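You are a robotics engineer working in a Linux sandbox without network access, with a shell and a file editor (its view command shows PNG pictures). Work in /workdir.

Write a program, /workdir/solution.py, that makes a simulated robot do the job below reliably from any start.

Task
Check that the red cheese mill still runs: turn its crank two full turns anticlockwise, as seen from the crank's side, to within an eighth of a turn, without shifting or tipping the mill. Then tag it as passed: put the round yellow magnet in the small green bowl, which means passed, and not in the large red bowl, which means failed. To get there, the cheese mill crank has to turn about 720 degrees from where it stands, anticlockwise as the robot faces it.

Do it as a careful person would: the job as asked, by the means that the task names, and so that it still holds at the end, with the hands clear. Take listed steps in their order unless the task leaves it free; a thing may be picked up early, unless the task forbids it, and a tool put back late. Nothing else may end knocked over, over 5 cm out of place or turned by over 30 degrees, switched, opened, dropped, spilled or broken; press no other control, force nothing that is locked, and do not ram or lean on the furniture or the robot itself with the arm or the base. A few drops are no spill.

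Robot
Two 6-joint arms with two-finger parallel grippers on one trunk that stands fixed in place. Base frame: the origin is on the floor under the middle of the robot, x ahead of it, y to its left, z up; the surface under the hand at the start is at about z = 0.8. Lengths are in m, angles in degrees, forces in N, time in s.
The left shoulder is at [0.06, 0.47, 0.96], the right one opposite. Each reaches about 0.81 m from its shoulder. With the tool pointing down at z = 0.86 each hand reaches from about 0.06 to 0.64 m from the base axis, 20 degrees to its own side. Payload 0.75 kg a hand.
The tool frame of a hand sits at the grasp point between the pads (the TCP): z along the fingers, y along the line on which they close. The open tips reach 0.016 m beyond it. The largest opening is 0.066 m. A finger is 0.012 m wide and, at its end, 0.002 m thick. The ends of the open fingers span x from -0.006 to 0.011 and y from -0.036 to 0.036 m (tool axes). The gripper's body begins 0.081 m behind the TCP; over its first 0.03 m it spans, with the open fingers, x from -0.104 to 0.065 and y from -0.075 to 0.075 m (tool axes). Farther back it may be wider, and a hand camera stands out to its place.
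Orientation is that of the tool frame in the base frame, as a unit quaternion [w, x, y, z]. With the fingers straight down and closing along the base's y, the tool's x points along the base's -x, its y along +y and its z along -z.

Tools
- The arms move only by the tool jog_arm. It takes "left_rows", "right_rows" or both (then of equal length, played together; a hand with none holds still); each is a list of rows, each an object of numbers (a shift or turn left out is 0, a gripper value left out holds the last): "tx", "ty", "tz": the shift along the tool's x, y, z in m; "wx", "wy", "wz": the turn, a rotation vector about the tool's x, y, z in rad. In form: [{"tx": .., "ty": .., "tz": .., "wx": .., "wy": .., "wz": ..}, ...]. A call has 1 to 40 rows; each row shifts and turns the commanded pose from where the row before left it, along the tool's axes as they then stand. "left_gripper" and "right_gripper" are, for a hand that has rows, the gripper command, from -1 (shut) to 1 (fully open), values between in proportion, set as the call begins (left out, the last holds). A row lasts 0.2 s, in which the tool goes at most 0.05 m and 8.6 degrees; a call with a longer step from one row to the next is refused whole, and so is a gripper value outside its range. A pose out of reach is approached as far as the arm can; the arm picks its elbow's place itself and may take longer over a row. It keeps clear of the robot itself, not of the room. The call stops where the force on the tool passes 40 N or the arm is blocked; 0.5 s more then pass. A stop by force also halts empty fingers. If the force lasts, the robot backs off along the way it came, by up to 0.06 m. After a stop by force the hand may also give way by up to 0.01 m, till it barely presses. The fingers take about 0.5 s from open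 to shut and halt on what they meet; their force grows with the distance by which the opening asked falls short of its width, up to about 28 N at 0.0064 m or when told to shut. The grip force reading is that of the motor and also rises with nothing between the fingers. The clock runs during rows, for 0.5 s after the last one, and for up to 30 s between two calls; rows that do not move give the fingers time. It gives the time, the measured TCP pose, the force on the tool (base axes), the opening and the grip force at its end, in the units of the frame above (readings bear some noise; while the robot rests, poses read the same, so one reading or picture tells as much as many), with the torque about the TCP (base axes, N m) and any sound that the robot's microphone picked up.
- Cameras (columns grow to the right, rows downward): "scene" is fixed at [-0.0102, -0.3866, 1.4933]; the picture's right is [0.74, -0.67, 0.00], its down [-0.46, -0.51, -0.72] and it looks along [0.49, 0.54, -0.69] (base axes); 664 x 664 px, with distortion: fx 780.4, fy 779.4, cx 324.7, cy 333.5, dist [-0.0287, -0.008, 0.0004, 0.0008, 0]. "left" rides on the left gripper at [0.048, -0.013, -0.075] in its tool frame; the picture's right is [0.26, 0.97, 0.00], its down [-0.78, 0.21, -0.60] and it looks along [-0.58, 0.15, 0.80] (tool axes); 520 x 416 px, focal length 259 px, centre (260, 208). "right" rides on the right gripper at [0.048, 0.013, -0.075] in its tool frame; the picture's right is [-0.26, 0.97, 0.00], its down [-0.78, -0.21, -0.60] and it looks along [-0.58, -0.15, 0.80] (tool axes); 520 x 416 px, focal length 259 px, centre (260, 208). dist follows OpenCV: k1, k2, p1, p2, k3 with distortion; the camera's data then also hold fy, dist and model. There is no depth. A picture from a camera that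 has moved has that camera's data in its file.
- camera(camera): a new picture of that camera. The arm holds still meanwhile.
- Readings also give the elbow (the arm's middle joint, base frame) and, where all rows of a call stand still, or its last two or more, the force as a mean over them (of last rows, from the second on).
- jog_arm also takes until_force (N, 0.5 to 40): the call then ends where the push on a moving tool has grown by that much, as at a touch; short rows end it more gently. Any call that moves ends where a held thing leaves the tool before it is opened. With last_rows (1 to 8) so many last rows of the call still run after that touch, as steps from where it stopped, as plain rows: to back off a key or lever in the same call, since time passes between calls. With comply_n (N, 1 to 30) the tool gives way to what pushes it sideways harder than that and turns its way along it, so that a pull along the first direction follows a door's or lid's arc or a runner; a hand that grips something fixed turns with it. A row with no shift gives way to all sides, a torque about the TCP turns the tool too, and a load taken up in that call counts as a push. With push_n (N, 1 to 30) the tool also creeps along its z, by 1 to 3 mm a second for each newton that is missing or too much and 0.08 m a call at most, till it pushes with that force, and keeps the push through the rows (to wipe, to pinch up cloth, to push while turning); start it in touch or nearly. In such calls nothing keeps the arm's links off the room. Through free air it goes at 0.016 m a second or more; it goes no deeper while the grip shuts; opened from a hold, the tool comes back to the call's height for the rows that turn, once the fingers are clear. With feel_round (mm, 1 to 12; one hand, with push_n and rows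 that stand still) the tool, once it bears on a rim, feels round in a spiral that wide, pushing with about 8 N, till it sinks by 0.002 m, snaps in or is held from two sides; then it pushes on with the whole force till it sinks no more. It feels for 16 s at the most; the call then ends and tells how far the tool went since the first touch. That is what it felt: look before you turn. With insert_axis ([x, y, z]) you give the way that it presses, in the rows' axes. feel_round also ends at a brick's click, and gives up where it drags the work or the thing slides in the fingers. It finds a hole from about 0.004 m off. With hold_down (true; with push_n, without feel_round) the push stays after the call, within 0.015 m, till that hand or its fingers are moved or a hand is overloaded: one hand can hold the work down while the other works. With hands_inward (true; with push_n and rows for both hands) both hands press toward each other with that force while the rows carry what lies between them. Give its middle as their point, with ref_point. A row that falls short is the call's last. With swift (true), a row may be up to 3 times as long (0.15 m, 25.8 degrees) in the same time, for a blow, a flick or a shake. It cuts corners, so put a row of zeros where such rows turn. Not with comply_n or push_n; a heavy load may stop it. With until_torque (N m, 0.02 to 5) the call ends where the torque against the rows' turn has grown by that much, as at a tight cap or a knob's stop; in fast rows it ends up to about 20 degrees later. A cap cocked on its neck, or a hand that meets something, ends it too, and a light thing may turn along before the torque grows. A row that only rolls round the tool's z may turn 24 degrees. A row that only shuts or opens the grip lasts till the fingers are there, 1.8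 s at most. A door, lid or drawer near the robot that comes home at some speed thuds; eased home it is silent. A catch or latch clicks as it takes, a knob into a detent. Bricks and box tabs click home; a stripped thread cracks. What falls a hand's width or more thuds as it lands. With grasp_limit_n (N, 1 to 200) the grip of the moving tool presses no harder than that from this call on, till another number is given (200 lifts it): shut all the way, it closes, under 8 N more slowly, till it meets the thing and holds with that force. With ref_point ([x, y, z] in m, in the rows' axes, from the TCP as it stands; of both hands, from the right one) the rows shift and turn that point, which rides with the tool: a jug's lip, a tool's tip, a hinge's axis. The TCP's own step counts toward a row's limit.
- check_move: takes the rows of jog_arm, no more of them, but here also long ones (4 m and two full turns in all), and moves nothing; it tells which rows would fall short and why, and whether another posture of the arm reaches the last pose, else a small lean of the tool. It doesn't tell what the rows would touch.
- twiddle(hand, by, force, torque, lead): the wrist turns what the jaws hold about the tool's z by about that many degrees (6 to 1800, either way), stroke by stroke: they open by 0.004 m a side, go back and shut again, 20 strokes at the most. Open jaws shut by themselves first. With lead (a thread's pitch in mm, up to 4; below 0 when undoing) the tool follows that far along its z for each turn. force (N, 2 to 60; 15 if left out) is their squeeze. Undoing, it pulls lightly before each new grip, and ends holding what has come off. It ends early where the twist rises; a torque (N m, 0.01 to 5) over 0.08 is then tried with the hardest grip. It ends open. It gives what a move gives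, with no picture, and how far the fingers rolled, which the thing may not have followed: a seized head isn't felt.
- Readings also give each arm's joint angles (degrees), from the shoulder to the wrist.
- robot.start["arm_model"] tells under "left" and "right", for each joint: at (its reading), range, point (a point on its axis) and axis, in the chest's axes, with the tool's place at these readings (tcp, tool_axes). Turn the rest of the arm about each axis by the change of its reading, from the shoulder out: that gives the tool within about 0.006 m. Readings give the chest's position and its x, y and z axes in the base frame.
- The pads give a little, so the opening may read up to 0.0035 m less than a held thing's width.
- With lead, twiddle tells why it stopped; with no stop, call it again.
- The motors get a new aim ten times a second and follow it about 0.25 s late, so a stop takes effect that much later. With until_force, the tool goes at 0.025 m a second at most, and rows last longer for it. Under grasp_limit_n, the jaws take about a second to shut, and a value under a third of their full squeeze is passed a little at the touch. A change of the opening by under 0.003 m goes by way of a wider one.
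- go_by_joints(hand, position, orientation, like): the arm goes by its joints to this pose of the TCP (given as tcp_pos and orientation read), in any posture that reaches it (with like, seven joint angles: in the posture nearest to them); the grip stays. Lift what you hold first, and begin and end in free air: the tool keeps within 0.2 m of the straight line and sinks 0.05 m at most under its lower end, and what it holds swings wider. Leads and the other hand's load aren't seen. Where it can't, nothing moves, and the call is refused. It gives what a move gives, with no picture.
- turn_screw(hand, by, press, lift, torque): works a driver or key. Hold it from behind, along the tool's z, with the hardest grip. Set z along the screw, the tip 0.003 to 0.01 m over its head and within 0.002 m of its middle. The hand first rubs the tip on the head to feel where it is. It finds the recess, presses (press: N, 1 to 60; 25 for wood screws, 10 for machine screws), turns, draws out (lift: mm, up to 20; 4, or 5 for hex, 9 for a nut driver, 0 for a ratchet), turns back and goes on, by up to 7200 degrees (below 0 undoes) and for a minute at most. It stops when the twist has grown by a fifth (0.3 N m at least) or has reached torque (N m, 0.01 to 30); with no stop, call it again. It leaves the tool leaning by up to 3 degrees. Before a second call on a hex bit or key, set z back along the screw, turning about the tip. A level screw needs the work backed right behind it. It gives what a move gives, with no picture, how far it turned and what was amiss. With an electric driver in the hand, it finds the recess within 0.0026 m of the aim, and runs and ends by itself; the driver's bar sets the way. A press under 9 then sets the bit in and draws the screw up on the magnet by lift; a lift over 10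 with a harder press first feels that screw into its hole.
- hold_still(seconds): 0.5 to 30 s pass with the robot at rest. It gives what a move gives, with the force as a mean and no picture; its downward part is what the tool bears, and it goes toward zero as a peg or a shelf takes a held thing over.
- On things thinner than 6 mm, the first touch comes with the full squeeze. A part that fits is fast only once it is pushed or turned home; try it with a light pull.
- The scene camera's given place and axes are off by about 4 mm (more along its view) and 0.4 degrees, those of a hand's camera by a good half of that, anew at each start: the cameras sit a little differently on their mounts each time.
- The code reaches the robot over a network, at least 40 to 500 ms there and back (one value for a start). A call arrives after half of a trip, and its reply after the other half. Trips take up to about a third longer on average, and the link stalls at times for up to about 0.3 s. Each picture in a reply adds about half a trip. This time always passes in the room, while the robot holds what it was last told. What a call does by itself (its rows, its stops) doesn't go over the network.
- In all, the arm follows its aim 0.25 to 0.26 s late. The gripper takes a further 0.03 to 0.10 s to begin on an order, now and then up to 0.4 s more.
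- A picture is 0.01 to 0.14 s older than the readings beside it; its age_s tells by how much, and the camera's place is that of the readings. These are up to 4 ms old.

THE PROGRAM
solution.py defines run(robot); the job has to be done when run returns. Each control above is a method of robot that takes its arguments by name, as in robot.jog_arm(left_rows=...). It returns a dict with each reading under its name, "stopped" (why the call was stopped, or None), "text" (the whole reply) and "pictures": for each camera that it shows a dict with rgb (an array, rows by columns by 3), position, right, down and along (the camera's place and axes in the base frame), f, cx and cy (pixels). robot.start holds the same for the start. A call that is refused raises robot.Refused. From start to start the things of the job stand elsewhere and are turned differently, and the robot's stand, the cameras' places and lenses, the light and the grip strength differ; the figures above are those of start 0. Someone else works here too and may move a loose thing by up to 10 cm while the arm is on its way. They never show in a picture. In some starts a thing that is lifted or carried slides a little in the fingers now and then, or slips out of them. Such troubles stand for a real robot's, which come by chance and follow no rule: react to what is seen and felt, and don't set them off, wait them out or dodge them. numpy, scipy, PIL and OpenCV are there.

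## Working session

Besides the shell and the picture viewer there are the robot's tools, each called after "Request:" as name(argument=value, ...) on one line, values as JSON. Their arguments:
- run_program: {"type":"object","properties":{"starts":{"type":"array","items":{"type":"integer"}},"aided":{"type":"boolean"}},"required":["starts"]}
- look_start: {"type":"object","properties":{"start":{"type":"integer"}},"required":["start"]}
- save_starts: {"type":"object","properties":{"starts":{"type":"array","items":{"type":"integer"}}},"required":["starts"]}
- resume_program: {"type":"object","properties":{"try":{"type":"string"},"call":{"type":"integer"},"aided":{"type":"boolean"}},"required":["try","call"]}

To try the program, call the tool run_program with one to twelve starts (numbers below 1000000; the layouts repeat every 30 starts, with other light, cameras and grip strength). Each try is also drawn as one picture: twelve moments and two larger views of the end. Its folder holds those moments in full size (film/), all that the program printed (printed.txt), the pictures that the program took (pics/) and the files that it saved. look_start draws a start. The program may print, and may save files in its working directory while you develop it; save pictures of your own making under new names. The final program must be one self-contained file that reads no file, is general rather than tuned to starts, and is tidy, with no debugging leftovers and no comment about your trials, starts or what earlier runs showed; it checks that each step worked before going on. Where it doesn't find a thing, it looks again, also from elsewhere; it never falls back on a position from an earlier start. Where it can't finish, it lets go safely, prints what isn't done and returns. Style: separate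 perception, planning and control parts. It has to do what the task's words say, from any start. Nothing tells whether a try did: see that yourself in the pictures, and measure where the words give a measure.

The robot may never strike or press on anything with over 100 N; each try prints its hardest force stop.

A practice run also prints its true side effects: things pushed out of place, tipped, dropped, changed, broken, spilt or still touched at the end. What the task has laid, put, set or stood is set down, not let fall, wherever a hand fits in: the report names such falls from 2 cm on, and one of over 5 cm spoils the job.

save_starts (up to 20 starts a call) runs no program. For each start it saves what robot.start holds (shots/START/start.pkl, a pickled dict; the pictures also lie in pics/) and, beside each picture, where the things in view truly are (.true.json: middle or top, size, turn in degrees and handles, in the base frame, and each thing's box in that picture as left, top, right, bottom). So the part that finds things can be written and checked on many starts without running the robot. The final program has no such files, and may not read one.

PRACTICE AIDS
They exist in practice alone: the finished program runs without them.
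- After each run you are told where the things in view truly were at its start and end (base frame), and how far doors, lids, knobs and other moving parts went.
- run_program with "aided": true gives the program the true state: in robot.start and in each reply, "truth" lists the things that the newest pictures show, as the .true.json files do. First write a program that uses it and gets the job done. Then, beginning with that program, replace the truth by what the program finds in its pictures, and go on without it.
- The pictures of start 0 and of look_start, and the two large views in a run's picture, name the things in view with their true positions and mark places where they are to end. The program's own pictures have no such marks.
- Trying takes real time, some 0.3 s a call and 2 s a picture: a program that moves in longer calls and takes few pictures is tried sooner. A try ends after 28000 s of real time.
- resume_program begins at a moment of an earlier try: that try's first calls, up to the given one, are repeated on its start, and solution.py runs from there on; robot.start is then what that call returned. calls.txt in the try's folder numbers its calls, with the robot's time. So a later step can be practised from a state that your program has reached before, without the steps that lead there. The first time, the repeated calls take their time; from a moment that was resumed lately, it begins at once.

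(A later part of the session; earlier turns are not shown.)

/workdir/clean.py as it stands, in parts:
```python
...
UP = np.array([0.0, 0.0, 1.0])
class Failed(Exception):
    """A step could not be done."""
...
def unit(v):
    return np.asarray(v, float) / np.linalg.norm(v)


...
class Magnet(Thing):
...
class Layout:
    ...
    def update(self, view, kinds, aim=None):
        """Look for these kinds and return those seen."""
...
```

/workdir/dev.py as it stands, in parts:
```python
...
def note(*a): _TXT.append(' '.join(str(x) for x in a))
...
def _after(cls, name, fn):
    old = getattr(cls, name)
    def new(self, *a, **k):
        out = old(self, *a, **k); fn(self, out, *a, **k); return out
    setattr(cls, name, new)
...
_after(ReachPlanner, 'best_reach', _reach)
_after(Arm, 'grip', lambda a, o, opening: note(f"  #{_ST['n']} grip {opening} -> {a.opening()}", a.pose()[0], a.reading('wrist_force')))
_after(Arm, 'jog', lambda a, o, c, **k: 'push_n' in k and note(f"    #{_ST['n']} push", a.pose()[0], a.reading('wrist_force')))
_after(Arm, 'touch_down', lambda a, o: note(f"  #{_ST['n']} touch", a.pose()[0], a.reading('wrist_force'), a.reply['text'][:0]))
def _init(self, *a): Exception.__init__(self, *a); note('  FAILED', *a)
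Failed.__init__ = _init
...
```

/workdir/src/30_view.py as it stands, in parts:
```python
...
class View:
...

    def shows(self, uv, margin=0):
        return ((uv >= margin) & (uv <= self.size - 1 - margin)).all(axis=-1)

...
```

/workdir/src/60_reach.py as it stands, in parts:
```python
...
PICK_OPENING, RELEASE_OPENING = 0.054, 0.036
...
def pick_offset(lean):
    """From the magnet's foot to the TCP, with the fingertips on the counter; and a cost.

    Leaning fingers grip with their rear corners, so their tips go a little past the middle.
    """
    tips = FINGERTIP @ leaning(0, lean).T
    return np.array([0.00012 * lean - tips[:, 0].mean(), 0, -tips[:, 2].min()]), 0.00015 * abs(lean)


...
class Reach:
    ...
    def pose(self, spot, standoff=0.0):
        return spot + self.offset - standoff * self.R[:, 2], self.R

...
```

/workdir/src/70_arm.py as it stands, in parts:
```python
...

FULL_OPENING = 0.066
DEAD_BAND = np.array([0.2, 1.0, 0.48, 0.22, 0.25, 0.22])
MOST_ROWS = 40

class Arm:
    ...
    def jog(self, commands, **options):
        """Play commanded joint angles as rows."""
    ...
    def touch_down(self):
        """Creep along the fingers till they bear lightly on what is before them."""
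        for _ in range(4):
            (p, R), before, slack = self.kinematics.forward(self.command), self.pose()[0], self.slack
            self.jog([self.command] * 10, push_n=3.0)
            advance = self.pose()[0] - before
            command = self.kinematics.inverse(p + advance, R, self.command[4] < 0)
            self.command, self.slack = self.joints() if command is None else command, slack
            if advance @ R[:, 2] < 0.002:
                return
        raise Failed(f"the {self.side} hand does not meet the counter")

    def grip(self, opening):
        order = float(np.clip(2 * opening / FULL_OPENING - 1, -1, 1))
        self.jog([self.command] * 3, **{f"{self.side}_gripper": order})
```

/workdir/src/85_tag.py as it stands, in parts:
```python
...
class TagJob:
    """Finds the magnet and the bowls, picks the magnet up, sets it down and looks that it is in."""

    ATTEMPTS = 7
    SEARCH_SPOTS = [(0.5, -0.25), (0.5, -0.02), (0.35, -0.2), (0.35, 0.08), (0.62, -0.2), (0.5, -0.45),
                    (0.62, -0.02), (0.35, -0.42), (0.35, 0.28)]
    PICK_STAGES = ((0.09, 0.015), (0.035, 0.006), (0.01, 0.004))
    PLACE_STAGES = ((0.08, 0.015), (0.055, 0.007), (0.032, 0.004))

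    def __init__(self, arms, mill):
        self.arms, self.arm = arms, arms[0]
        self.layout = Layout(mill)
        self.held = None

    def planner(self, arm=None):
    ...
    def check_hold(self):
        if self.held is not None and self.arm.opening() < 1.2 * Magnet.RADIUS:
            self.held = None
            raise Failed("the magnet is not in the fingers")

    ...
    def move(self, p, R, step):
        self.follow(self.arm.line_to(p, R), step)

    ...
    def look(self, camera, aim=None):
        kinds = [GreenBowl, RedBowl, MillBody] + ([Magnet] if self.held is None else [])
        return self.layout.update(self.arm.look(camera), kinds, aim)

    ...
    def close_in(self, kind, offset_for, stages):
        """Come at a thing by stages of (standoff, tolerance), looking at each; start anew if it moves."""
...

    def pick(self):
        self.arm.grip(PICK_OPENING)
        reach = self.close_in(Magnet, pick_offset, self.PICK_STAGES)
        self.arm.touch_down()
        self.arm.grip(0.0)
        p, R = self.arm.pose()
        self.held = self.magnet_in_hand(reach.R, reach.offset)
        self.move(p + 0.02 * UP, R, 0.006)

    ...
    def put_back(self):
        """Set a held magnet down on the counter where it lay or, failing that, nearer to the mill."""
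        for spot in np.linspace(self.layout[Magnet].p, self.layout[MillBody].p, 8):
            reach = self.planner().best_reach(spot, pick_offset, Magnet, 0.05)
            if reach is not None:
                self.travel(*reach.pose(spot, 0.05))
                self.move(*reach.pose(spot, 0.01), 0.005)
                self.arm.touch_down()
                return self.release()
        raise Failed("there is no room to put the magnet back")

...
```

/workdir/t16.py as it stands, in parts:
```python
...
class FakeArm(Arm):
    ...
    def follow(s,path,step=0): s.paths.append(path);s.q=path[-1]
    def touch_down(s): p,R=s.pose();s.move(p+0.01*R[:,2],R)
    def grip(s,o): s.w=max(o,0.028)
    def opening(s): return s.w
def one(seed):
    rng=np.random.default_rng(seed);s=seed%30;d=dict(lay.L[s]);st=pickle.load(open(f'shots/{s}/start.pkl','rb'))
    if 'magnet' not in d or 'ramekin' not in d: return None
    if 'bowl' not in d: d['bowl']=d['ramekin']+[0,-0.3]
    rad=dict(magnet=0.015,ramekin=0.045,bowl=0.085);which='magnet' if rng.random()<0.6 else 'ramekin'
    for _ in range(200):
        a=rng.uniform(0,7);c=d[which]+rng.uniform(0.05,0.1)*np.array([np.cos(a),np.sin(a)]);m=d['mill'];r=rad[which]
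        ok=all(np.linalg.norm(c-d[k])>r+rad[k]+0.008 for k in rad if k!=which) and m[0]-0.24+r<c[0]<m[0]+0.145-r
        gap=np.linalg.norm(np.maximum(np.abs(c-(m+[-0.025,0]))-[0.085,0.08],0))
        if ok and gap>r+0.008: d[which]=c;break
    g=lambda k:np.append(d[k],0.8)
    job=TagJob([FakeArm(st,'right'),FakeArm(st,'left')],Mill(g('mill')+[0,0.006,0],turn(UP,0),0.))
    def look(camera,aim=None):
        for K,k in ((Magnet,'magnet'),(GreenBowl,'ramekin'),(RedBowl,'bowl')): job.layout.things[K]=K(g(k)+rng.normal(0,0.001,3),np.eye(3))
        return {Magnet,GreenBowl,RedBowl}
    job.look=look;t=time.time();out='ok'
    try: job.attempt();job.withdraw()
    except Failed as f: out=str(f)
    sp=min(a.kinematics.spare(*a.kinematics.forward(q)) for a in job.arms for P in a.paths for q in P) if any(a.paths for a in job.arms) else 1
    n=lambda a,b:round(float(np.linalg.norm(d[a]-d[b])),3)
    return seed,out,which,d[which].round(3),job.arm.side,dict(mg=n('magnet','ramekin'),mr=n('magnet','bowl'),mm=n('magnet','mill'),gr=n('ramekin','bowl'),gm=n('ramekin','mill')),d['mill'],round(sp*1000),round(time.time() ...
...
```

View /workdir/v.png

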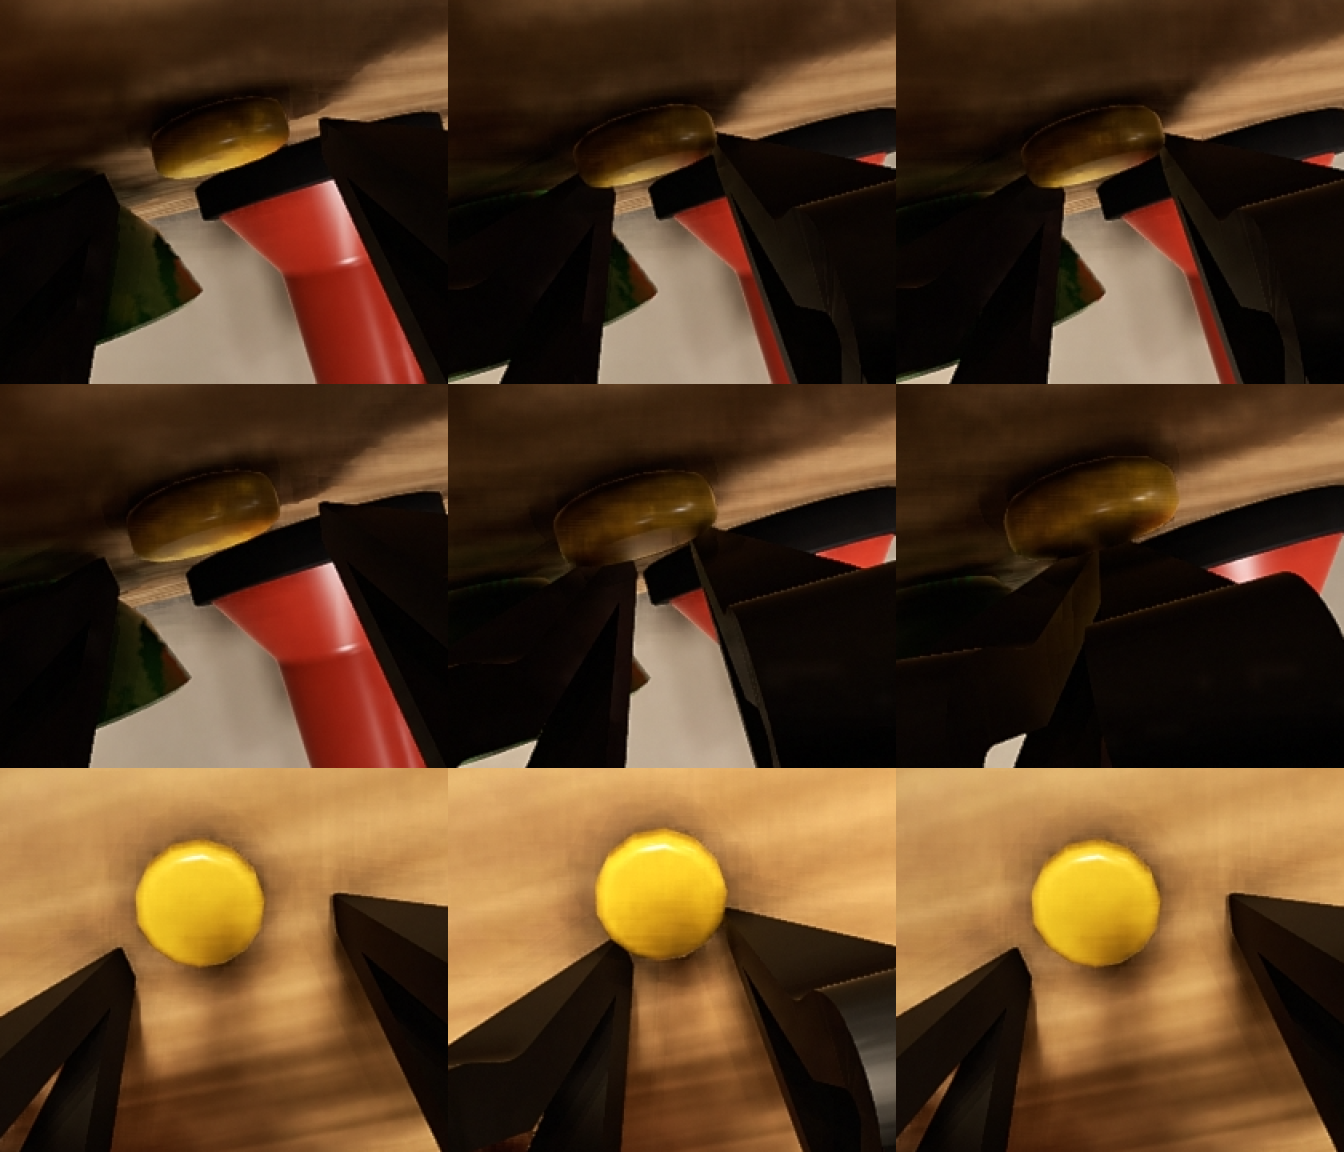

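```bash
cd /workdir && cp -r src src_bak27 && python3 - <<'E'
def sub(f,a,b):
    s=open(f).read();assert s.count(a)==1,(f,a,s.count(a));open(f,'w').write(s.replace(a,b))
f='src/70_arm.py'
sub(f,'''"""Creep along the fingers till they bear lightly on what is before them."""''','''"""Creep straight down till the fingers bear lightly on what is under them."""''')
sub(f,'''push_n=3.0)''','''push_n=3.0, insert_axis=(R.T @ -UP).tolist())''')
sub(f,'''if advance @ R[:, 2] < 0.002:''','''if advance[2] > -0.002:''')
sub(f,'''    def grip(self, opening):
        order = float(np.clip(2 * opening / FULL_OPENING - 1, -1, 1))
        self.jog([self.command] * 3, **{f"{self.side}_gripper": order})''','''    def grip(self, opening, force=FULL_GRIP):
        order = float(np.clip(2 * opening / FULL_OPENING - 1, -1, 1))
        self.jog([self.command] * 3, grasp_limit_n=force, **{f"{self.side}_gripper": order})''')
sub(f,'''FULL_OPENING = 0.066
''','''FULL_OPENING = 0.066
GENTLE_GRIP, FULL_GRIP = 6.0, 200.0
''')
f='src/30_view.py'
sub(f,'''    def shows(self, uv, margin=0):''','''    def toward_height(self, point, z):
        """A seen point moved along its ray toward a known height; the steeper the ray, the farther."""
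        ray = unit(point - self.origin)
        return point + ray * ray[2] * (z - point[2])

    def shows(self, uv, margin=0):''')
f='src/60_reach.py'
sub(f,'0.00012 * lean - tips','0.0001 * lean - tips')
f='src/85_tag.py'
sub(f,'(0.035, 0.006), (0.01, 0.004))','(0.04, 0.008), (0.02, 0.005))')
sub(f,'self.arm.opening() < 1.2 * Magnet.RADIUS','self.arm.opening() < Magnet.HEIGHT / 2')
sub(f,'''    def pick(self):
        self.arm.grip(PICK_OPENING)
        reach = self.close_in(Magnet, pick_offset, self.PICK_STAGES)
        self.arm.touch_down()
        self.arm.grip(0.0)
''','''    def grip_miss(self, reach):
        """How far the magnet lies from its place between the fingertips that stand on the counter."""
        place, view = self.arm.pose()[0] - reach.offset, self.arm.look(self.arm.side)
        self.layout.update(view, [Magnet], Magnet)
        return (view.toward_height(self.layout[Magnet].p, place[2]) - place) * [1, 1, 0]

    def pinch(self):
        """Shut gently first: a disc that is squeezed hard off its middle shoots out of the fingers."""
        self.arm.grip(0.0, GENTLE_GRIP)
        across_middle = self.arm.opening() > 1.8 * Magnet.RADIUS
        self.arm.grip(0.0 if across_middle else PICK_OPENING)
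        return across_middle

    def take_hold(self, reach):
        """Stand the fingertips on the counter, anew till they are either side of the magnet's middle."""
        landing, R = reach.pose(self.layout[Magnet].p)
        for _ in range(5):
            self.move(landing + 0.006 * UP, R, 0.005)
            self.arm.touch_down()
            miss = self.grip_miss(reach)
            along, across = abs(miss @ np.cross(R[:, 1], UP)), abs(miss @ R[:, 1])
            if along < 0.003 and across < 0.006 and self.pinch():
                return
            if max(along, across) > 0.02:
                break
            landing = np.append((landing + miss)[:2], self.arm.pose()[0][2])
            self.move(landing + 0.018 * UP, R, 0.006)
        raise Failed("the fingers get no hold of the magnet")

    def pick(self):
        self.arm.grip(PICK_OPENING)
        reach = self.close_in(Magnet, pick_offset, self.PICK_STAGES)
        self.take_hold(reach)
''')
sub(f,'''                self.move(*reach.pose(spot, 0.01), 0.005)
''','''                self.move(*reach.pose(spot + 0.006 * UP), 0.005)
''')
sub('dev.py','''lambda a, o, opening: note(f"  #{_ST['n']} grip {opening} -> {a.opening()}"''','''lambda a, o, opening, force=200: note(f"  #{_ST['n']} grip {opening} {force} -> {a.opening()}"''')
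sub('dev.py','''def _init(self''','''_after(TagJob, 'grip_miss', lambda j, m, r: note(f"  #{_ST['n']} MISS along {m @ np.cross(r.R[:, 1], UP) * 1000:.1f} across {m @ r.R[:, 1] * 1000:.1f} seen z {(j.layout[Magnet].p - j.arm.pose()[0] + r.offset)[2] * 1000:.1f} lean {np.degrees(np.arcsin(-r.R[2, 0])):.0f}"))
def _init(self''')
s=open('t16.py').read().replace("def grip(s,o): s.w=max(o,0.028)","def grip(s,o,f=0): s.w=max(o,0.028)").replace("s.move(p+0.01*R[:,2],R)","s.move(p-0.006*UP,R)").replace("job.look=look;","job.look=look;job.grip_miss=lambda r:np.zeros(3);")
open('t16.py','w').write(s)
E
./build.sh tag
```

```text
(no output)
```

Request:
run_program(starts=[215,218,220,77,82,42,94,98,81,54], aided=true)

```text
start 215: the program ran to its end; ended at 76 s after 39 calls; force stops 0; side effects: none; picture: runs/035_start215/film.png
truly, at the start (base frame, m): cheese mill crank middle [0.532, 0.15, 0.9], turned to -0.0 degrees (shut 0.0, open 360.0); fridge magnet middle [0.438, -0.01, 0.804], turned 157.0 degrees; ramekin middle [0.585, -0.004, 0.821], turned 78.0 degrees; rotary cheese mill middle [0.61, 0.144, 0.923], turned 180.0 degrees; mixing bowl middle [0.59, -0.328, 0.836], turned 90.0 degrees
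truly, at the end (base frame, m): cheese mill crank middle [0.532, 0.15, 0.9], turned to -0.0 degrees (shut 0.0, open 360.0); fridge magnet middle [0.589, -0.006, 0.808], turned 174.0 degrees; ramekin middle [0.587, -0.005, 0.821], turned 73.0 degrees
truly, parts that move: cheese mill crank turns from 0 (shut) to 360 (open) degrees: -0 at the start, -0 to -0 on the way, -0 at the end; dog walking cupboard door turns from 0 (shut) to 88 (open) degrees: 0 at the start, 0 to 0 on the way, 0 at the end
Done: the crank has turned 0 degrees and the magnet lies in the green bowl.

start 218: the program ran to its end; ended at 66 s after 30 calls; force stops 0; side effects: none; picture: runs/035_start218/film.png
truly, at the start (base frame, m): cheese mill crank middle [0.482, 0.1, 0.9], turned to -0.0 degrees (shut 0.0, open 360.0); fridge magnet middle [0.419, -0.276, 0.804], turned -32.0 degrees; ramekin middle [0.62, -0.217, 0.821], turned -50.0 degrees; rotary cheese mill middle [0.56, 0.094, 0.923], turned -180.0 degrees; mixing bowl middle [0.54, -0.402, 0.836], turned 90.0 degrees
truly, at the end (base frame, m): cheese mill crank middle [0.482, 0.1, 0.9], turned to -0.0 degrees (shut 0.0, open 360.0); fridge magnet middle [0.624, -0.22, 0.808], turned 152.0 degrees; ramekin middle [0.62, -0.218, 0.821], turned -51.0 degrees; mixing bowl middle [0.54, -0.402, 0.836], turned 90.0 degrees
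truly, parts that move: cheese mill crank turns from 0 (shut) to 360 (open) degrees: -0 at the start, -0 to -0 on the way, -0 at the end
Done: the crank has turned 0 degrees and the magnet lies in the green bowl.

start 220: the program ran to its end; ended at 82 s after 34 calls; force stops 0; side effects: none; picture: runs/035_start220/film.png
truly, at the start (base frame, m): cheese mill crank middle [0.482, 0.15, 0.9], turned to -0.0 degrees (shut 0.0, open 360.0); fridge magnet middle [0.384, -0.279, 0.804], turned 19.0 degrees; ramekin middle [0.569, -0.166, 0.821], turned -41.0 degrees; rotary cheese mill middle [0.56, 0.144, 0.923], turned 180.0 degrees; mixing bowl middle [0.54, -0.435, 0.836], turned 90.0 degrees
truly, at the end (base frame, m): cheese mill crank middle [0.482, 0.15, 0.9], turned to -0.0 degrees (shut 0.0, open 360.0); fridge magnet middle [0.573, -0.164, 0.808], turned 165.0 degrees; ramekin middle [0.569, -0.168, 0.821], turned -45.0 degrees; rotary cheese mill middle [0.56, 0.144, 0.923], turned 180.0 degrees
truly, parts that move: cheese mill crank turns from 0 (shut) to 360 (open) degrees: -0 at the start, -0 to -0 on the way, -0 at the end
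Done: the crank has turned 0 degrees and the magnet lies in the green bowl.

start 77: the program ran to its end; ended at 77 s after 40 calls; force stops 0; side effects: none; picture: runs/035_start77/film.png
truly, at the start (base frame, m): cheese mill crank middle [0.432, 0.2, 0.9], turned to -0.0 degrees (shut 0.0, open 360.0); fridge magnet middle [0.434, 0.01, 0.804], turned 30.0 degrees; ramekin middle [0.591, 0.026, 0.821], turned -136.0 degrees; rotary cheese mill middle [0.51, 0.194, 0.923], turned 180.0 degrees; mixing bowl middle [0.564, -0.23, 0.836], turned 90.0 degrees
truly, at the end (base frame, m): cheese mill crank middle [0.432, 0.2, 0.9], turned to -0.0 degrees (shut 0.0, open 360.0); fridge magnet middle [0.588, 0.021, 0.808], turned 80.0 degrees; ramekin middle [0.591, 0.026, 0.821], turned -136.0 degrees; rotary cheese mill middle [0.51, 0.194, 0.923], turned 180.0 degrees
truly, parts that move: cheese mill crank turns from 0 (shut) to 360 (open) degrees: -0 at the start, -0 to -0 on the way, -0 at the end; dog walking cupboard door turns from 0 (shut) to 88 (open) degrees: 0 at the start, 0 to 0 on the way, 0 at the end
Done: the crank has turned 0 degrees and the magnet lies in the green bowl.

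start 82: the program ran to its end; ended at 57 s after 28 calls; force stops 0; side effects: none; picture: runs/035_start82/film.png
truly, at the start (base frame, m): cheese mill crank middle [0.482, 0.2, 0.9], turned to -0.0 degrees (shut 0.0, open 360.0); fridge magnet middle [0.453, -0.123, 0.804], turned -14.0 degrees; ramekin middle [0.581, -0.056, 0.821], turned 19.0 degrees; rotary cheese mill middle [0.56, 0.194, 0.923], turned 180.0 degrees; mixing bowl middle [0.609, -0.23, 0.836], turned 90.0 degrees
truly, at the end (base frame, m): cheese mill crank middle [0.482, 0.2, 0.9], turned to -0.0 degrees (shut 0.0, open 360.0); fridge magnet middle [0.58, -0.053, 0.808], turned 25.0 degrees; ramekin middle [0.581, -0.056, 0.821], turned 19.0 degrees; rotary cheese mill middle [0.56, 0.194, 0.923], turned 180.0 degrees
truly, parts that move: cheese mill crank turns from 0 (shut) to 360 (open) degrees: -0 at the start, -0 to -0 on the way, -0 at the end
Done: the crank has turned 0 degrees and the magnet lies in the green bowl.

start 42: the program ran to its end; ended at 83 s after 37 calls; force stops 0; side effects: none; picture: runs/035_start42/film.png
truly, at the start (base frame, m): cheese mill crank middle [0.432, 0.2, 0.9], turned to -0.0 degrees (shut 0.0, open 360.0); fridge magnet middle [0.398, 0.128, 0.804], turned -147.0 degrees; ramekin middle [0.35, -0.017, 0.821], turned 70.0 degrees; rotary cheese mill middle [0.51, 0.194, 0.923], turned 180.0 degrees; mixing bowl middle [0.49, -0.175, 0.836], turned 90.0 degrees
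truly, at the end (base frame, m): cheese mill crank middle [0.432, 0.2, 0.9], turned to -0.0 degrees (shut 0.0, open 360.0); fridge magnet middle [0.351, -0.017, 0.808], turned -42.0 degrees; ramekin middle [0.35, -0.017, 0.821], turned 70.0 degrees; rotary cheese mill middle [0.51, 0.194, 0.923], turned 180.0 degrees; mixing bowl middle [0.49, -0.175, 0.836], turned 90.0 degrees
truly, parts that move: cheese mill crank turns from 0 (shut) to 360 (open) degrees: -0 at the start, -0 to -0 on the way, -0 at the end
Done: the crank has turned 0 degrees and the magnet lies in the green bowl.

start 94: the program ran to its end; ended at 150 s after 85 calls; force stops 0; side effects: none; picture: runs/035_start94/film.png
truly, at the start (base frame, m): cheese mill crank middle [0.482, 0.15, 0.9], turned to -0.0 degrees (shut 0.0, open 360.0); fridge magnet middle [0.515, -0.231, 0.804], turned -8.0 degrees; ramekin middle [0.579, -0.139, 0.821], turned 2.0 degrees; rotary cheese mill middle [0.56, 0.144, 0.923], turned 180.0 degrees; mixing bowl middle [0.54, -0.435, 0.836], turned 90.0 degrees
truly, at the end (base frame, m): cheese mill crank middle [0.482, 0.15, 0.9], turned to -0.0 degrees (shut 0.0, open 360.0); fridge magnet middle [0.585, -0.141, 0.808], turned 152.0 degrees; ramekin middle [0.579, -0.141, 0.821], turned 0.0 degrees; rotary cheese mill middle [0.56, 0.144, 0.923], turned 180.0 degrees
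truly, parts that move: cheese mill crank turns from 0 (shut) to 360 (open) degrees: -0 at the start, -0 to -0 on the way, -0 at the end
Done: the crank has turned 0 degrees and the magnet lies in the green bowl.

start 98: the program ran to its end; ended at 72 s after 28 calls; force stops 0; side effects: none; picture: runs/035_start98/film.png
truly, at the start (base frame, m): cheese mill crank middle [0.482, 0.1, 0.9], turned to -0.0 degrees (shut 0.0, open 360.0); fridge magnet middle [0.419, -0.276, 0.804], turned -32.0 degrees; ramekin middle [0.62, -0.217, 0.821], turned -50.0 degrees; rotary cheese mill middle [0.56, 0.094, 0.923], turned 180.0 degrees; mixing bowl middle [0.54, -0.402, 0.836], turned 90.0 degrees
truly, at the end (base frame, m): cheese mill crank middle [0.482, 0.1, 0.9], turned to -0.0 degrees (shut 0.0, open 360.0); fridge magnet middle [0.622, -0.215, 0.808], turned 157.0 degrees; ramekin middle [0.619, -0.217, 0.821], turned -50.0 degrees; mixing bowl middle [0.54, -0.402, 0.836], turned 90.0 degrees
truly, parts that move: cheese mill crank turns from 0 (shut) to 360 (open) degrees: -0 at the start, -0 to -0 on the way, -0 at the end
Done: the crank has turned 0 degrees and the magnet lies in the green bowl.

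start 81: the program ran to its end; ended at 64 s after 30 calls; force stops 0; side effects: none; picture: runs/035_start81/film.png
truly, at the start (base frame, m): cheese mill crank middle [0.482, 0.15, 0.9], turned to -0.0 degrees (shut 0.0, open 360.0); fridge magnet middle [0.396, -0.112, 0.804], turned 142.0 degrees; ramekin middle [0.62, -0.066, 0.821], turned -89.0 degrees; mixing bowl middle [0.54, -0.235, 0.836], turned 90.0 degrees; rotary cheese mill middle [0.56, 0.144, 0.923], turned 180.0 degrees
truly, at the end (base frame, m): cheese mill crank middle [0.482, 0.15, 0.9], turned to -0.0 degrees (shut 0.0, open 360.0); fridge magnet middle [0.625, -0.068, 0.808], turned -27.0 degrees; ramekin middle [0.621, -0.068, 0.821], turned -93.0 degrees; rotary cheese mill middle [0.56, 0.144, 0.923], turned 180.0 degrees
truly, parts that move: cheese mill crank turns from 0 (shut) to 360 (open) degrees: -0 at the start, -0 to -0 on the way, -0 at the end; dog walking cupboard door turns from 0 (shut) to 88 (open) degrees: 0 at the start, 0 to 0 on the way, 0 at the end
Done: the crank has turned 0 degrees and the magnet lies in the green bowl.

start 54: the program ran to its end; ended at 62 s after 30 calls; force stops 0; side effects: none; picture: runs/035_start54/film.png
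truly, at the start (base frame, m): cheese mill crank middle [0.432, 0.1, 0.9], turned to -0.0 degrees (shut 0.0, open 360.0); fridge magnet middle [0.307, 0.018, 0.804], turned -33.0 degrees; ramekin middle [0.42, -0.083, 0.821], turned -44.0 degrees; rotary cheese mill middle [0.51, 0.094, 0.923], turned 180.0 degrees; mixing bowl middle [0.49, -0.257, 0.836], turned 90.0 degrees
truly, at the end (base frame, m): cheese mill crank middle [0.432, 0.1, 0.9], turned to -0.0 degrees (shut 0.0, open 360.0); fridge magnet middle [0.418, -0.084, 0.808], turned -7.0 degrees; ramekin middle [0.42, -0.083, 0.821], turned -44.0 degrees; mixing bowl middle [0.49, -0.257, 0.836], turned 90.0 degrees; rotary cheese mill middle [0.51, 0.094, 0.923], turned 180.0 degrees
truly, parts that move: cheese mill crank turns from 0 (shut) to 360 (open) degrees: -0 at the start, -0 to -0 on the way, -0 at the end; dog walking cupboard door turns from 0 (shut) to 88 (open) degrees: 0 at the start, 0 to 0 on the way, 0 at the end
Done: the crank has turned 0 degrees and the magnet lies in the green bowl.
```

```bash
cd /workdir && ls -d runs/035*; for d in runs/035_*; do echo == $d; grep -E "MISS|grip 0.0 |FAILED|STOP|push" $d/notes.txt | cut -c1-110; done
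```

```text
runs/035_start215
runs/035_start218
runs/035_start220
runs/035_start42
runs/035_start54
runs/035_start77
runs/035_start81
runs/035_start82
runs/035_start94
runs/035_start98
== runs/035_start215
    #18 push [ 0.4451 -0.0198  0.8164] [-16.4, -19.9, 6.7]
  #19 MISS along -3.4 across 0.8 seen z -5.8 lean 10
    #22 push [ 0.4415 -0.0175  0.8167] [8.6, 13.5, 13.0]
    #23 push [ 0.4414 -0.0177  0.8168] [7.5, 11.7, 8.2]
  #24 MISS along -0.4 across -1.7 seen z -6.8 lean 10
  #25 grip 0.0 6.0 -> 0.029 [ 0.4429 -0.0188  0.8162] [-1.1, -0.2, 5.4]
  #26 grip 0.0 200 -> 0.0285 [ 0.443  -0.0188  0.8162] [0.0, 0.9, 5.7]
== runs/035_start218
    #12 push [ 0.4244 -0.2767  0.8162] [1.9, 1.2, 9.8]
  #13 MISS along -0.3 across 1.7 seen z -5.8 lean -0
  #14 grip 0.0 6.0 -> 0.0371 [ 0.425  -0.2843  0.8161] [-5.7, -8.2, 11.6]
  #15 grip 0.0 200 -> 0.0284 [ 0.4251 -0.2837  0.8159] [-4.9, -8.2, 8.9]
== runs/035_start220
    #12 push [ 0.383  -0.2857  0.817 ] [0.4, 0.1, 7.9]
    #13 push [ 0.383  -0.2857  0.8169] [-0.2, 1.1, 8.1]
  #14 MISS along 3.0 across 1.0 seen z 0.9 lean -0
    #17 push [ 0.3879 -0.2841  0.8168] [1.6, 1.1, 5.7]
    #18 push [ 0.3878 -0.2841  0.8169] [3.6, 2.2, 10.5]
  #19 MISS along -1.7 across -0.7 seen z 1.0 lean -0
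  #20 grip 0.0 6.0 -> 0.042 [ 0.3881 -0.2896  0.8165] [3.1, -2.2, 14.5]
  #21 grip 0.0 200 -> 0.0284 [ 0.3881 -0.2911  0.8164] [-1.0, -6.0, 14.7]
== runs/035_start42
    #21 push [0.4563 0.0764 0.8141] [0.8, -5.9, 9.6]
  #22 MISS along 0.6 across 1.0 seen z -2.3 lean -20
  #23 grip 0.0 6.0 -> 0.0291 [0.4588 0.0747 0.8144] [2.6, -5.5, 4.7]
  #24 grip 0.0 200 -> 0.0284 [0.4589 0.0747 0.8143] [1.2, -4.4, 5.0]
== runs/035_start54
    #14 push [0.3057 0.0169 0.8196] [0.2, 2.7, 9.3]
  #15 MISS along -2.3 across 3.4 seen z -9.1 lean -0
  #16 grip 0.0 6.0 -> 0.0293 [0.3061 0.018  0.819 ] [0.8, 3.5, 7.5]
  #17 grip 0.0 200 -> 0.0282 [0.3061 0.0182 0.819 ] [-1.8, -1.6, 6.7]
  STOP 25 stopped in row 5 (right hand): the held thing left the tool; the commanded pose is now the measured 
  FAILED the right arm was stopped: stopped in row 5 (right hand): the held thing left the tool; the commanded
  FAILED the magnet is not in the fingers
== runs/035_start77
    #16 push [0.4912 0.0361 0.8194] [-14.4, -18.4, 7.3]
    #17 push [0.4915 0.0365 0.8193] [-4.9, -4.3, 7.5]
  #18 MISS along -2.9 across -1.1 seen z -2.9 lean 35
  #19 grip 0.0 6.0 -> 0.0289 [0.4903 0.0405 0.8191] [7.4, 15.1, 8.8]
  #20 grip 0.0 200 -> 0.0284 [0.4901 0.0405 0.8192] [-10.7, -12.7, 5.0]
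== runs/035_start81
    #12 push [ 0.4007 -0.1099  0.8157] [-1.7, -3.6, 8.3]
  #13 MISS along -0.4 across 0.1 seen z -0.3 lean -0
  #14 grip 0.0 6.0 -> 0.029 [ 0.4008 -0.1111  0.8148] [-8.7, -9.2, 4.8]
  #15 grip 0.0 200 -> 0.0286 [ 0.4009 -0.111   0.8148] [-8.9, -10.4, 4.2]
== runs/035_start82
    #12 push [ 0.4542 -0.1275  0.8147] [0.7, 0.1, 9.0]
  #13 MISS along 0.5 across 0.2 seen z -1.2 lean -0
  #14 grip 0.0 6.0 -> 0.051 [ 0.4542 -0.1274  0.8147] [5.7, 3.4, 10.0]
  #15 grip 0.0 200 -> 0.0287 [ 0.4541 -0.1277  0.8147] [9.1, 5.8, 11.7]
== runs/035_start94
    #12 push [ 0.514  -0.2239  0.821 ] [-9.7, -4.5, 7.5]
    #13 push [ 0.5145 -0.2238  0.821 ] [-12.3, -5.9, 8.7]
  #14 MISS along -3.7 across -0.8 seen z -1.2 lean 25
    #17 push [ 0.5084 -0.2258  0.8207] [-8.3, -6.7, 7.9]
    #18 push [ 0.5087 -0.2254  0.8206] [-8.1, -5.2, 8.0]
  #19 MISS along 3.1 across -0.2 seen z -0.6 lean 25
    #22 push [ 0.5163 -0.2236  0.8211] [-10.4, -5.7, 7.6]
    #23 push [ 0.5164 -0.2235  0.821 ] [-10.6, -5.0, 8.7]
  #24 MISS along -5.7 across -1.0 seen z -1.0 lean 25
    #27 push [ 0.5076 -0.2278  0.8206] [-8.2, -3.3, 7.2]
    #28 push [ 0.5077 -0.2278  0.8206] [-8.4, -2.7, 8.7]
  #29 MISS along 4.2 across 1.7 seen z -0.6 lean 25
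    #32 push [ 0.515  -0.2219  0.821 ] [-9.1, -5.2, 7.7]
    #33 push [ 0.5152 -0.2218  0.821 ] [-6.0, -2.1, 9.6]
  #34 MISS along -4.7 across -3.1 seen z -1.1 lean 25
  FAILED the fingers get no hold of the magnet
    #51 push [ 0.5175 -0.2222  0.821 ] [-6.5, -2.7, 7.5]
    #52 push [ 0.5175 -0.2222  0.821 ] [-6.3, -2.3, 7.8]
  #53 MISS along -7.2 across -2.5 seen z -1.2 lean 25
    #56 push [ 0.5072 -0.228   0.8211] [-10.3, -7.1, 5.6]
    #57 push [ 0.5075 -0.2278  0.821 ] [-7.6, -5.3, 8.1]
  #58 MISS along 4.0 across 2.2 seen z -1.0 lean 25
    #61 push [ 0.5139 -0.2225  0.8211] [-10.5, -7.2, 6.8]
    #62 push [ 0.5141 -0.2224  0.821 ] [-6.8, -3.4, 8.8]
  #63 MISS along -3.5 across -2.3 seen z -1.0 lean 25
    #66 push [ 0.5107 -0.2286  0.8211] [-5.7, -1.8, 8.2]
    #67 push [ 0.5108 -0.2285  0.821 ] [-6.0, -2.5, 8.0]
  #68 MISS along 1.1 across 3.2 seen z -1.1 lean 25
  #69 grip 0.0 6.0 -> 0.0293 [ 0.5115 -0.2276  0.8208] [-1.7, 0.0, 5.1]
  #70 grip 0.0 200 -> 0.0287 [ 0.512  -0.228   0.8208] [-1.3, -1.0, 5.7]
== runs/035_start98
    #12 push [ 0.4265 -0.2756  0.8163] [0.8, -1.1, 8.2]
  #13 MISS along -1.7 across 1.6 seen z -4.7 lean -0
  #14 grip 0.0 6.0 -> 0.0339 [ 0.427  -0.2825  0.8158] [3.6, -4.5, 12.3]
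  #15 grip 0.0 200 -> 0.0285 [ 0.4266 -0.2815  0.8159] [-5.2, -7.3, 7.9]
```

```bash
cd /workdir && ls && cat build.sh && wc -l src/*.py && cat src/85_tag.py
```

```text
build.sh
calib.py
calib2.py
calib3.py
clean.py
dbg.py
dev.py
drop.py
exp.py
exp2.py
final_v1.py
forces.pkl
kin0.py
lay.py
lib0.py
lp.py
m0.png
m1.png
m2.png
mont.py
per0.py
pics
runs
shots
sn.sh
solution.py
src
src_bak14
src_bak23
src_bak27
start0
summ.py
t.py
t10.py
t11.py
t12.py
t13.py
t14.py
t15.py
t16.py
t17.py
t18.py
t19.py
t2.py
t20.py
t21.py
t22.py
t23.py
t24.py
t25.py
t3.py
t4.py
t5.py
t6.py
t7.py
t8.py
t9.py
tagdata.pkl
tagdata2.pkl
v.png
v2.png
v3.png
#!/bin/bash
cd /workdir; cat src/*.py > clean.py
if [ "$1" = final ]; then cp clean.py solution.py; else (cat clean.py; [ "$1" = tag ] && echo "_SKIP_CRANK = True" || echo "_SKIP_CRANK = False"; cat dev.py) > solution.py; fi
python3 -c "import solution"
   71 src/10_head.py
  103 src/20_things.py
  197 src/30_view.py
   75 src/40_find.py
  126 src/45_round.py
   91 src/50_kin.py
   96 src/55_crankplan.py
  186 src/60_reach.py
  127 src/70_arm.py
  118 src/80_crank.py
  207 src/85_tag.py
   17 src/95_main.py
 1414 total
# ======================================================================================
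# Control: putting the magnet in the green bowl
# ======================================================================================

class TagJob:
    """Finds the magnet and the bowls, picks the magnet up, sets it down and looks that it is in."""

    ATTEMPTS = 7
    SEARCH_SPOTS = [(0.5, -0.25), (0.5, -0.02), (0.35, -0.2), (0.35, 0.08), (0.62, -0.2), (0.5, -0.45),
                    (0.62, -0.02), (0.35, -0.42), (0.35, 0.28)]
    PICK_STAGES = ((0.09, 0.015), (0.04, 0.008), (0.02, 0.005))
    PLACE_STAGES = ((0.08, 0.015), (0.055, 0.007), (0.032, 0.004))

    def __init__(self, arms, mill):
        self.arms, self.arm = arms, arms[0]
        self.layout = Layout(mill)
        self.held = None

    def planner(self, arm=None):
        fingers = finger_points(PICK_OPENING if self.held is None else RELEASE_OPENING)
        points = fingers if self.held is None else np.vstack([fingers, self.held])
        return ReachPlanner((arm or self.arm).kinematics, self.layout, points)

    def check_hold(self):
        if self.held is not None and self.arm.opening() < Magnet.HEIGHT / 2:
            self.held = None
            raise Failed("the magnet is not in the fingers")

    def follow(self, path, step):
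        try:
            self.arm.follow(path, step)
        finally:
            self.check_hold()

    def move(self, p, R, step):
        self.follow(self.arm.line_to(p, R), step)

    def travel(self, p, R):
        path = self.planner().route_or_detour(self.arm.joints(), (p, R), self.arm.rest)
        if path is None:
            raise Failed("there is no way for the hand past the things")
        self.follow(path, 0.021)

    def look(self, camera, aim=None):
        kinds = [GreenBowl, RedBowl, MillBody] + ([Magnet] if self.held is None else [])
        return self.layout.update(self.arm.look(camera), kinds, aim)

    def use(self, arm):
        """Go on with this arm; the other one rests."""
        if arm is not self.arm:
            self.travel(*self.arm.rest)
            self.layout.shift(-self.layout.offset)
            self.arm = arm

    def look_at_spot(self, spot, arms):
        for arm in arms:
            reach = self.planner(arm).best_reach(spot, viewing_offset)
            if reach is not None:
                self.use(arm)
                self.travel(*reach.pose(spot))
                return self.look(arm.side)
        return set()

    def search(self, wanted, arms):
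        """Look for these kinds by the scene camera, then by a hand from one place after another."""
        missing = set(wanted) - self.look("scene")
        spots = [self.layout[kind].p for kind in (GreenBowl, Magnet, RedBowl) if kind in self.layout.things]
        for spot in spots + [np.array([x, y, COUNTER_Z]) for x, y in self.SEARCH_SPOTS]:
            if not missing or self.layout.tagged:
                return
            missing -= self.look_at_spot(spot, arms)
        for kind in missing - {RedBowl} if not self.layout.tagged else ():
            raise Failed(f"the {kind.NAME} was not found")

    def choose_arm(self):
        """The arm that does best at the harder of the two reaches."""
        held = self.magnet_in_hand(leaning(0, 20), pick_offset(20)[0])
        merits = {}
        for arm in self.arms:
            reaches = [self.planner(arm).best_reach(self.layout[Magnet].p, pick_offset, Magnet, 0.09),
                       self.planner(arm).best_reach(self.layout[GreenBowl].p, lambda lean: place_offset(lean, held),
                                                    GreenBowl, 0.08)]
            if None not in reaches:
                merits[arm] = min(reach.merit for reach in reaches)
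        if not merits:
            raise Failed("neither arm reaches both the magnet and the green bowl")
        self.use(max(merits, key=merits.get))

    @staticmethod
    def magnet_in_hand(R, offset):
        return (Magnet.PARTS[0][1] - offset) @ R

    def close_in(self, kind, offset_for, stages):
        """Come at a thing by stages of (standoff, tolerance), looking at each; start anew if it moves."""
        reach, stage, tries, first, blind = None, 0, 0, stages[0][0], []
        for _ in range(16):
            spot = self.layout[kind].p
            if reach is None or self.planner().room_for(reach, spot, kind, first, 0.003) < -0.003:
                reach, stage = self.planner().best_reach(spot, offset_for, kind, first, blind), 0
                if reach is None:
                    raise Failed(f"the hand cannot get at the {kind.NAME}")
            standoff, tolerance = stages[stage]
            if stage == 0:
                self.travel(*reach.pose(spot, standoff))
            else:
                self.move(*reach.pose(spot, standoff), 0.006)
            if kind not in self.look(self.arm.side, kind):
                self.search({kind}, [self.arm])
                unmoved = np.linalg.norm(self.layout[kind].p - spot) < 0.03
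                blind, reach = blind + [reach] if unmoved else [], None
                continue
            miss = reach.miss(self.arm.pose()[0], self.layout[kind].p, standoff)
            tries += 1
            if miss > 0.025 and stage > 0:
                reach = None
            elif miss < tolerance * (1 if tries < 3 else 1.6):
                stage, tries = stage + 1, 0
                if stage == len(stages):
                    return reach
        raise Failed(f"the hand does not line up with the {kind.NAME}")

    def grip_miss(self, reach):
        """How far the magnet lies from its place between the fingertips that stand on the counter."""
        place, view = self.arm.pose()[0] - reach.offset, self.arm.look(self.arm.side)
        self.layout.update(view, [Magnet], Magnet)
        return (view.toward_height(self.layout[Magnet].p, place[2]) - place) * [1, 1, 0]

    def pinch(self):
        """Shut gently first: a disc that is squeezed hard off its middle shoots out of the fingers."""
        self.arm.grip(0.0, GENTLE_GRIP)
        across_middle = self.arm.opening() > 1.8 * Magnet.RADIUS
        self.arm.grip(0.0 if across_middle else PICK_OPENING)
        return across_middle

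    def take_hold(self, reach):
        """Stand the fingertips on the counter, anew till they are either side of the magnet's middle."""
        landing, R = reach.pose(self.layout[Magnet].p)
        for _ in range(5):
            self.move(landing + 0.006 * UP, R, 0.005)
            self.arm.touch_down()
            miss = self.grip_miss(reach)
            along, across = abs(miss @ np.cross(R[:, 1], UP)), abs(miss @ R[:, 1])
            if along < 0.003 and across < 0.006 and self.pinch():
                return
            if max(along, across) > 0.02:
                break
            landing = np.append((landing + miss)[:2], self.arm.pose()[0][2])
            self.move(landing + 0.018 * UP, R, 0.006)
        raise Failed("the fingers get no hold of the magnet")

    def pick(self):
        self.arm.grip(PICK_OPENING)
        reach = self.close_in(Magnet, pick_offset, self.PICK_STAGES)
        self.take_hold(reach)
        p, R = self.arm.pose()
        self.held = self.magnet_in_hand(reach.R, reach.offset)
        self.move(p + 0.02 * UP, R, 0.006)

    def place(self):
        reach = self.close_in(GreenBowl, lambda lean: place_offset(lean, self.held), self.PLACE_STAGES)
        bowl = self.layout[GreenBowl].p
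        self.move(*reach.pose(bowl), 0.005)
        self.release()
        self.move(*reach.pose(bowl, self.PLACE_STAGES[0][0]), 0.008)
        self.look(self.arm.side, GreenBowl)

    def release(self):
        self.held = None
        self.arm.grip(RELEASE_OPENING)

    def put_back(self):
        """Set a held magnet down on the counter where it lay or, failing that, nearer to the mill."""
        for spot in np.linspace(self.layout[Magnet].p, self.layout[MillBody].p, 8):
            reach = self.planner().best_reach(spot, pick_offset, Magnet, 0.05)
            if reach is not None:
                self.travel(*reach.pose(spot, 0.05))
                self.move(*reach.pose(spot + 0.006 * UP), 0.005)
                self.arm.touch_down()
                return self.release()
        raise Failed("there is no room to put the magnet back")

    def withdraw(self):
        if self.held is not None:
            self.put_back()
        self.travel(*self.arm.rest)
        self.arm.grip(FULL_OPENING)

    def attempt(self):
        self.search({Magnet, GreenBowl} | ({RedBowl} - set(self.layout.things)), self.arms)
        if not self.layout.tagged:
            self.choose_arm()
            self.pick()
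            self.place()

    def run(self):
        trouble = "the magnet does not show in the green bowl"
        for _ in range(self.ATTEMPTS):
            for step in (self.attempt, self.withdraw):
                try:
                    step()
                except Failed as failure:
                    trouble = failure
            if self.layout.tagged:
                return
        raise Failed(trouble)
```

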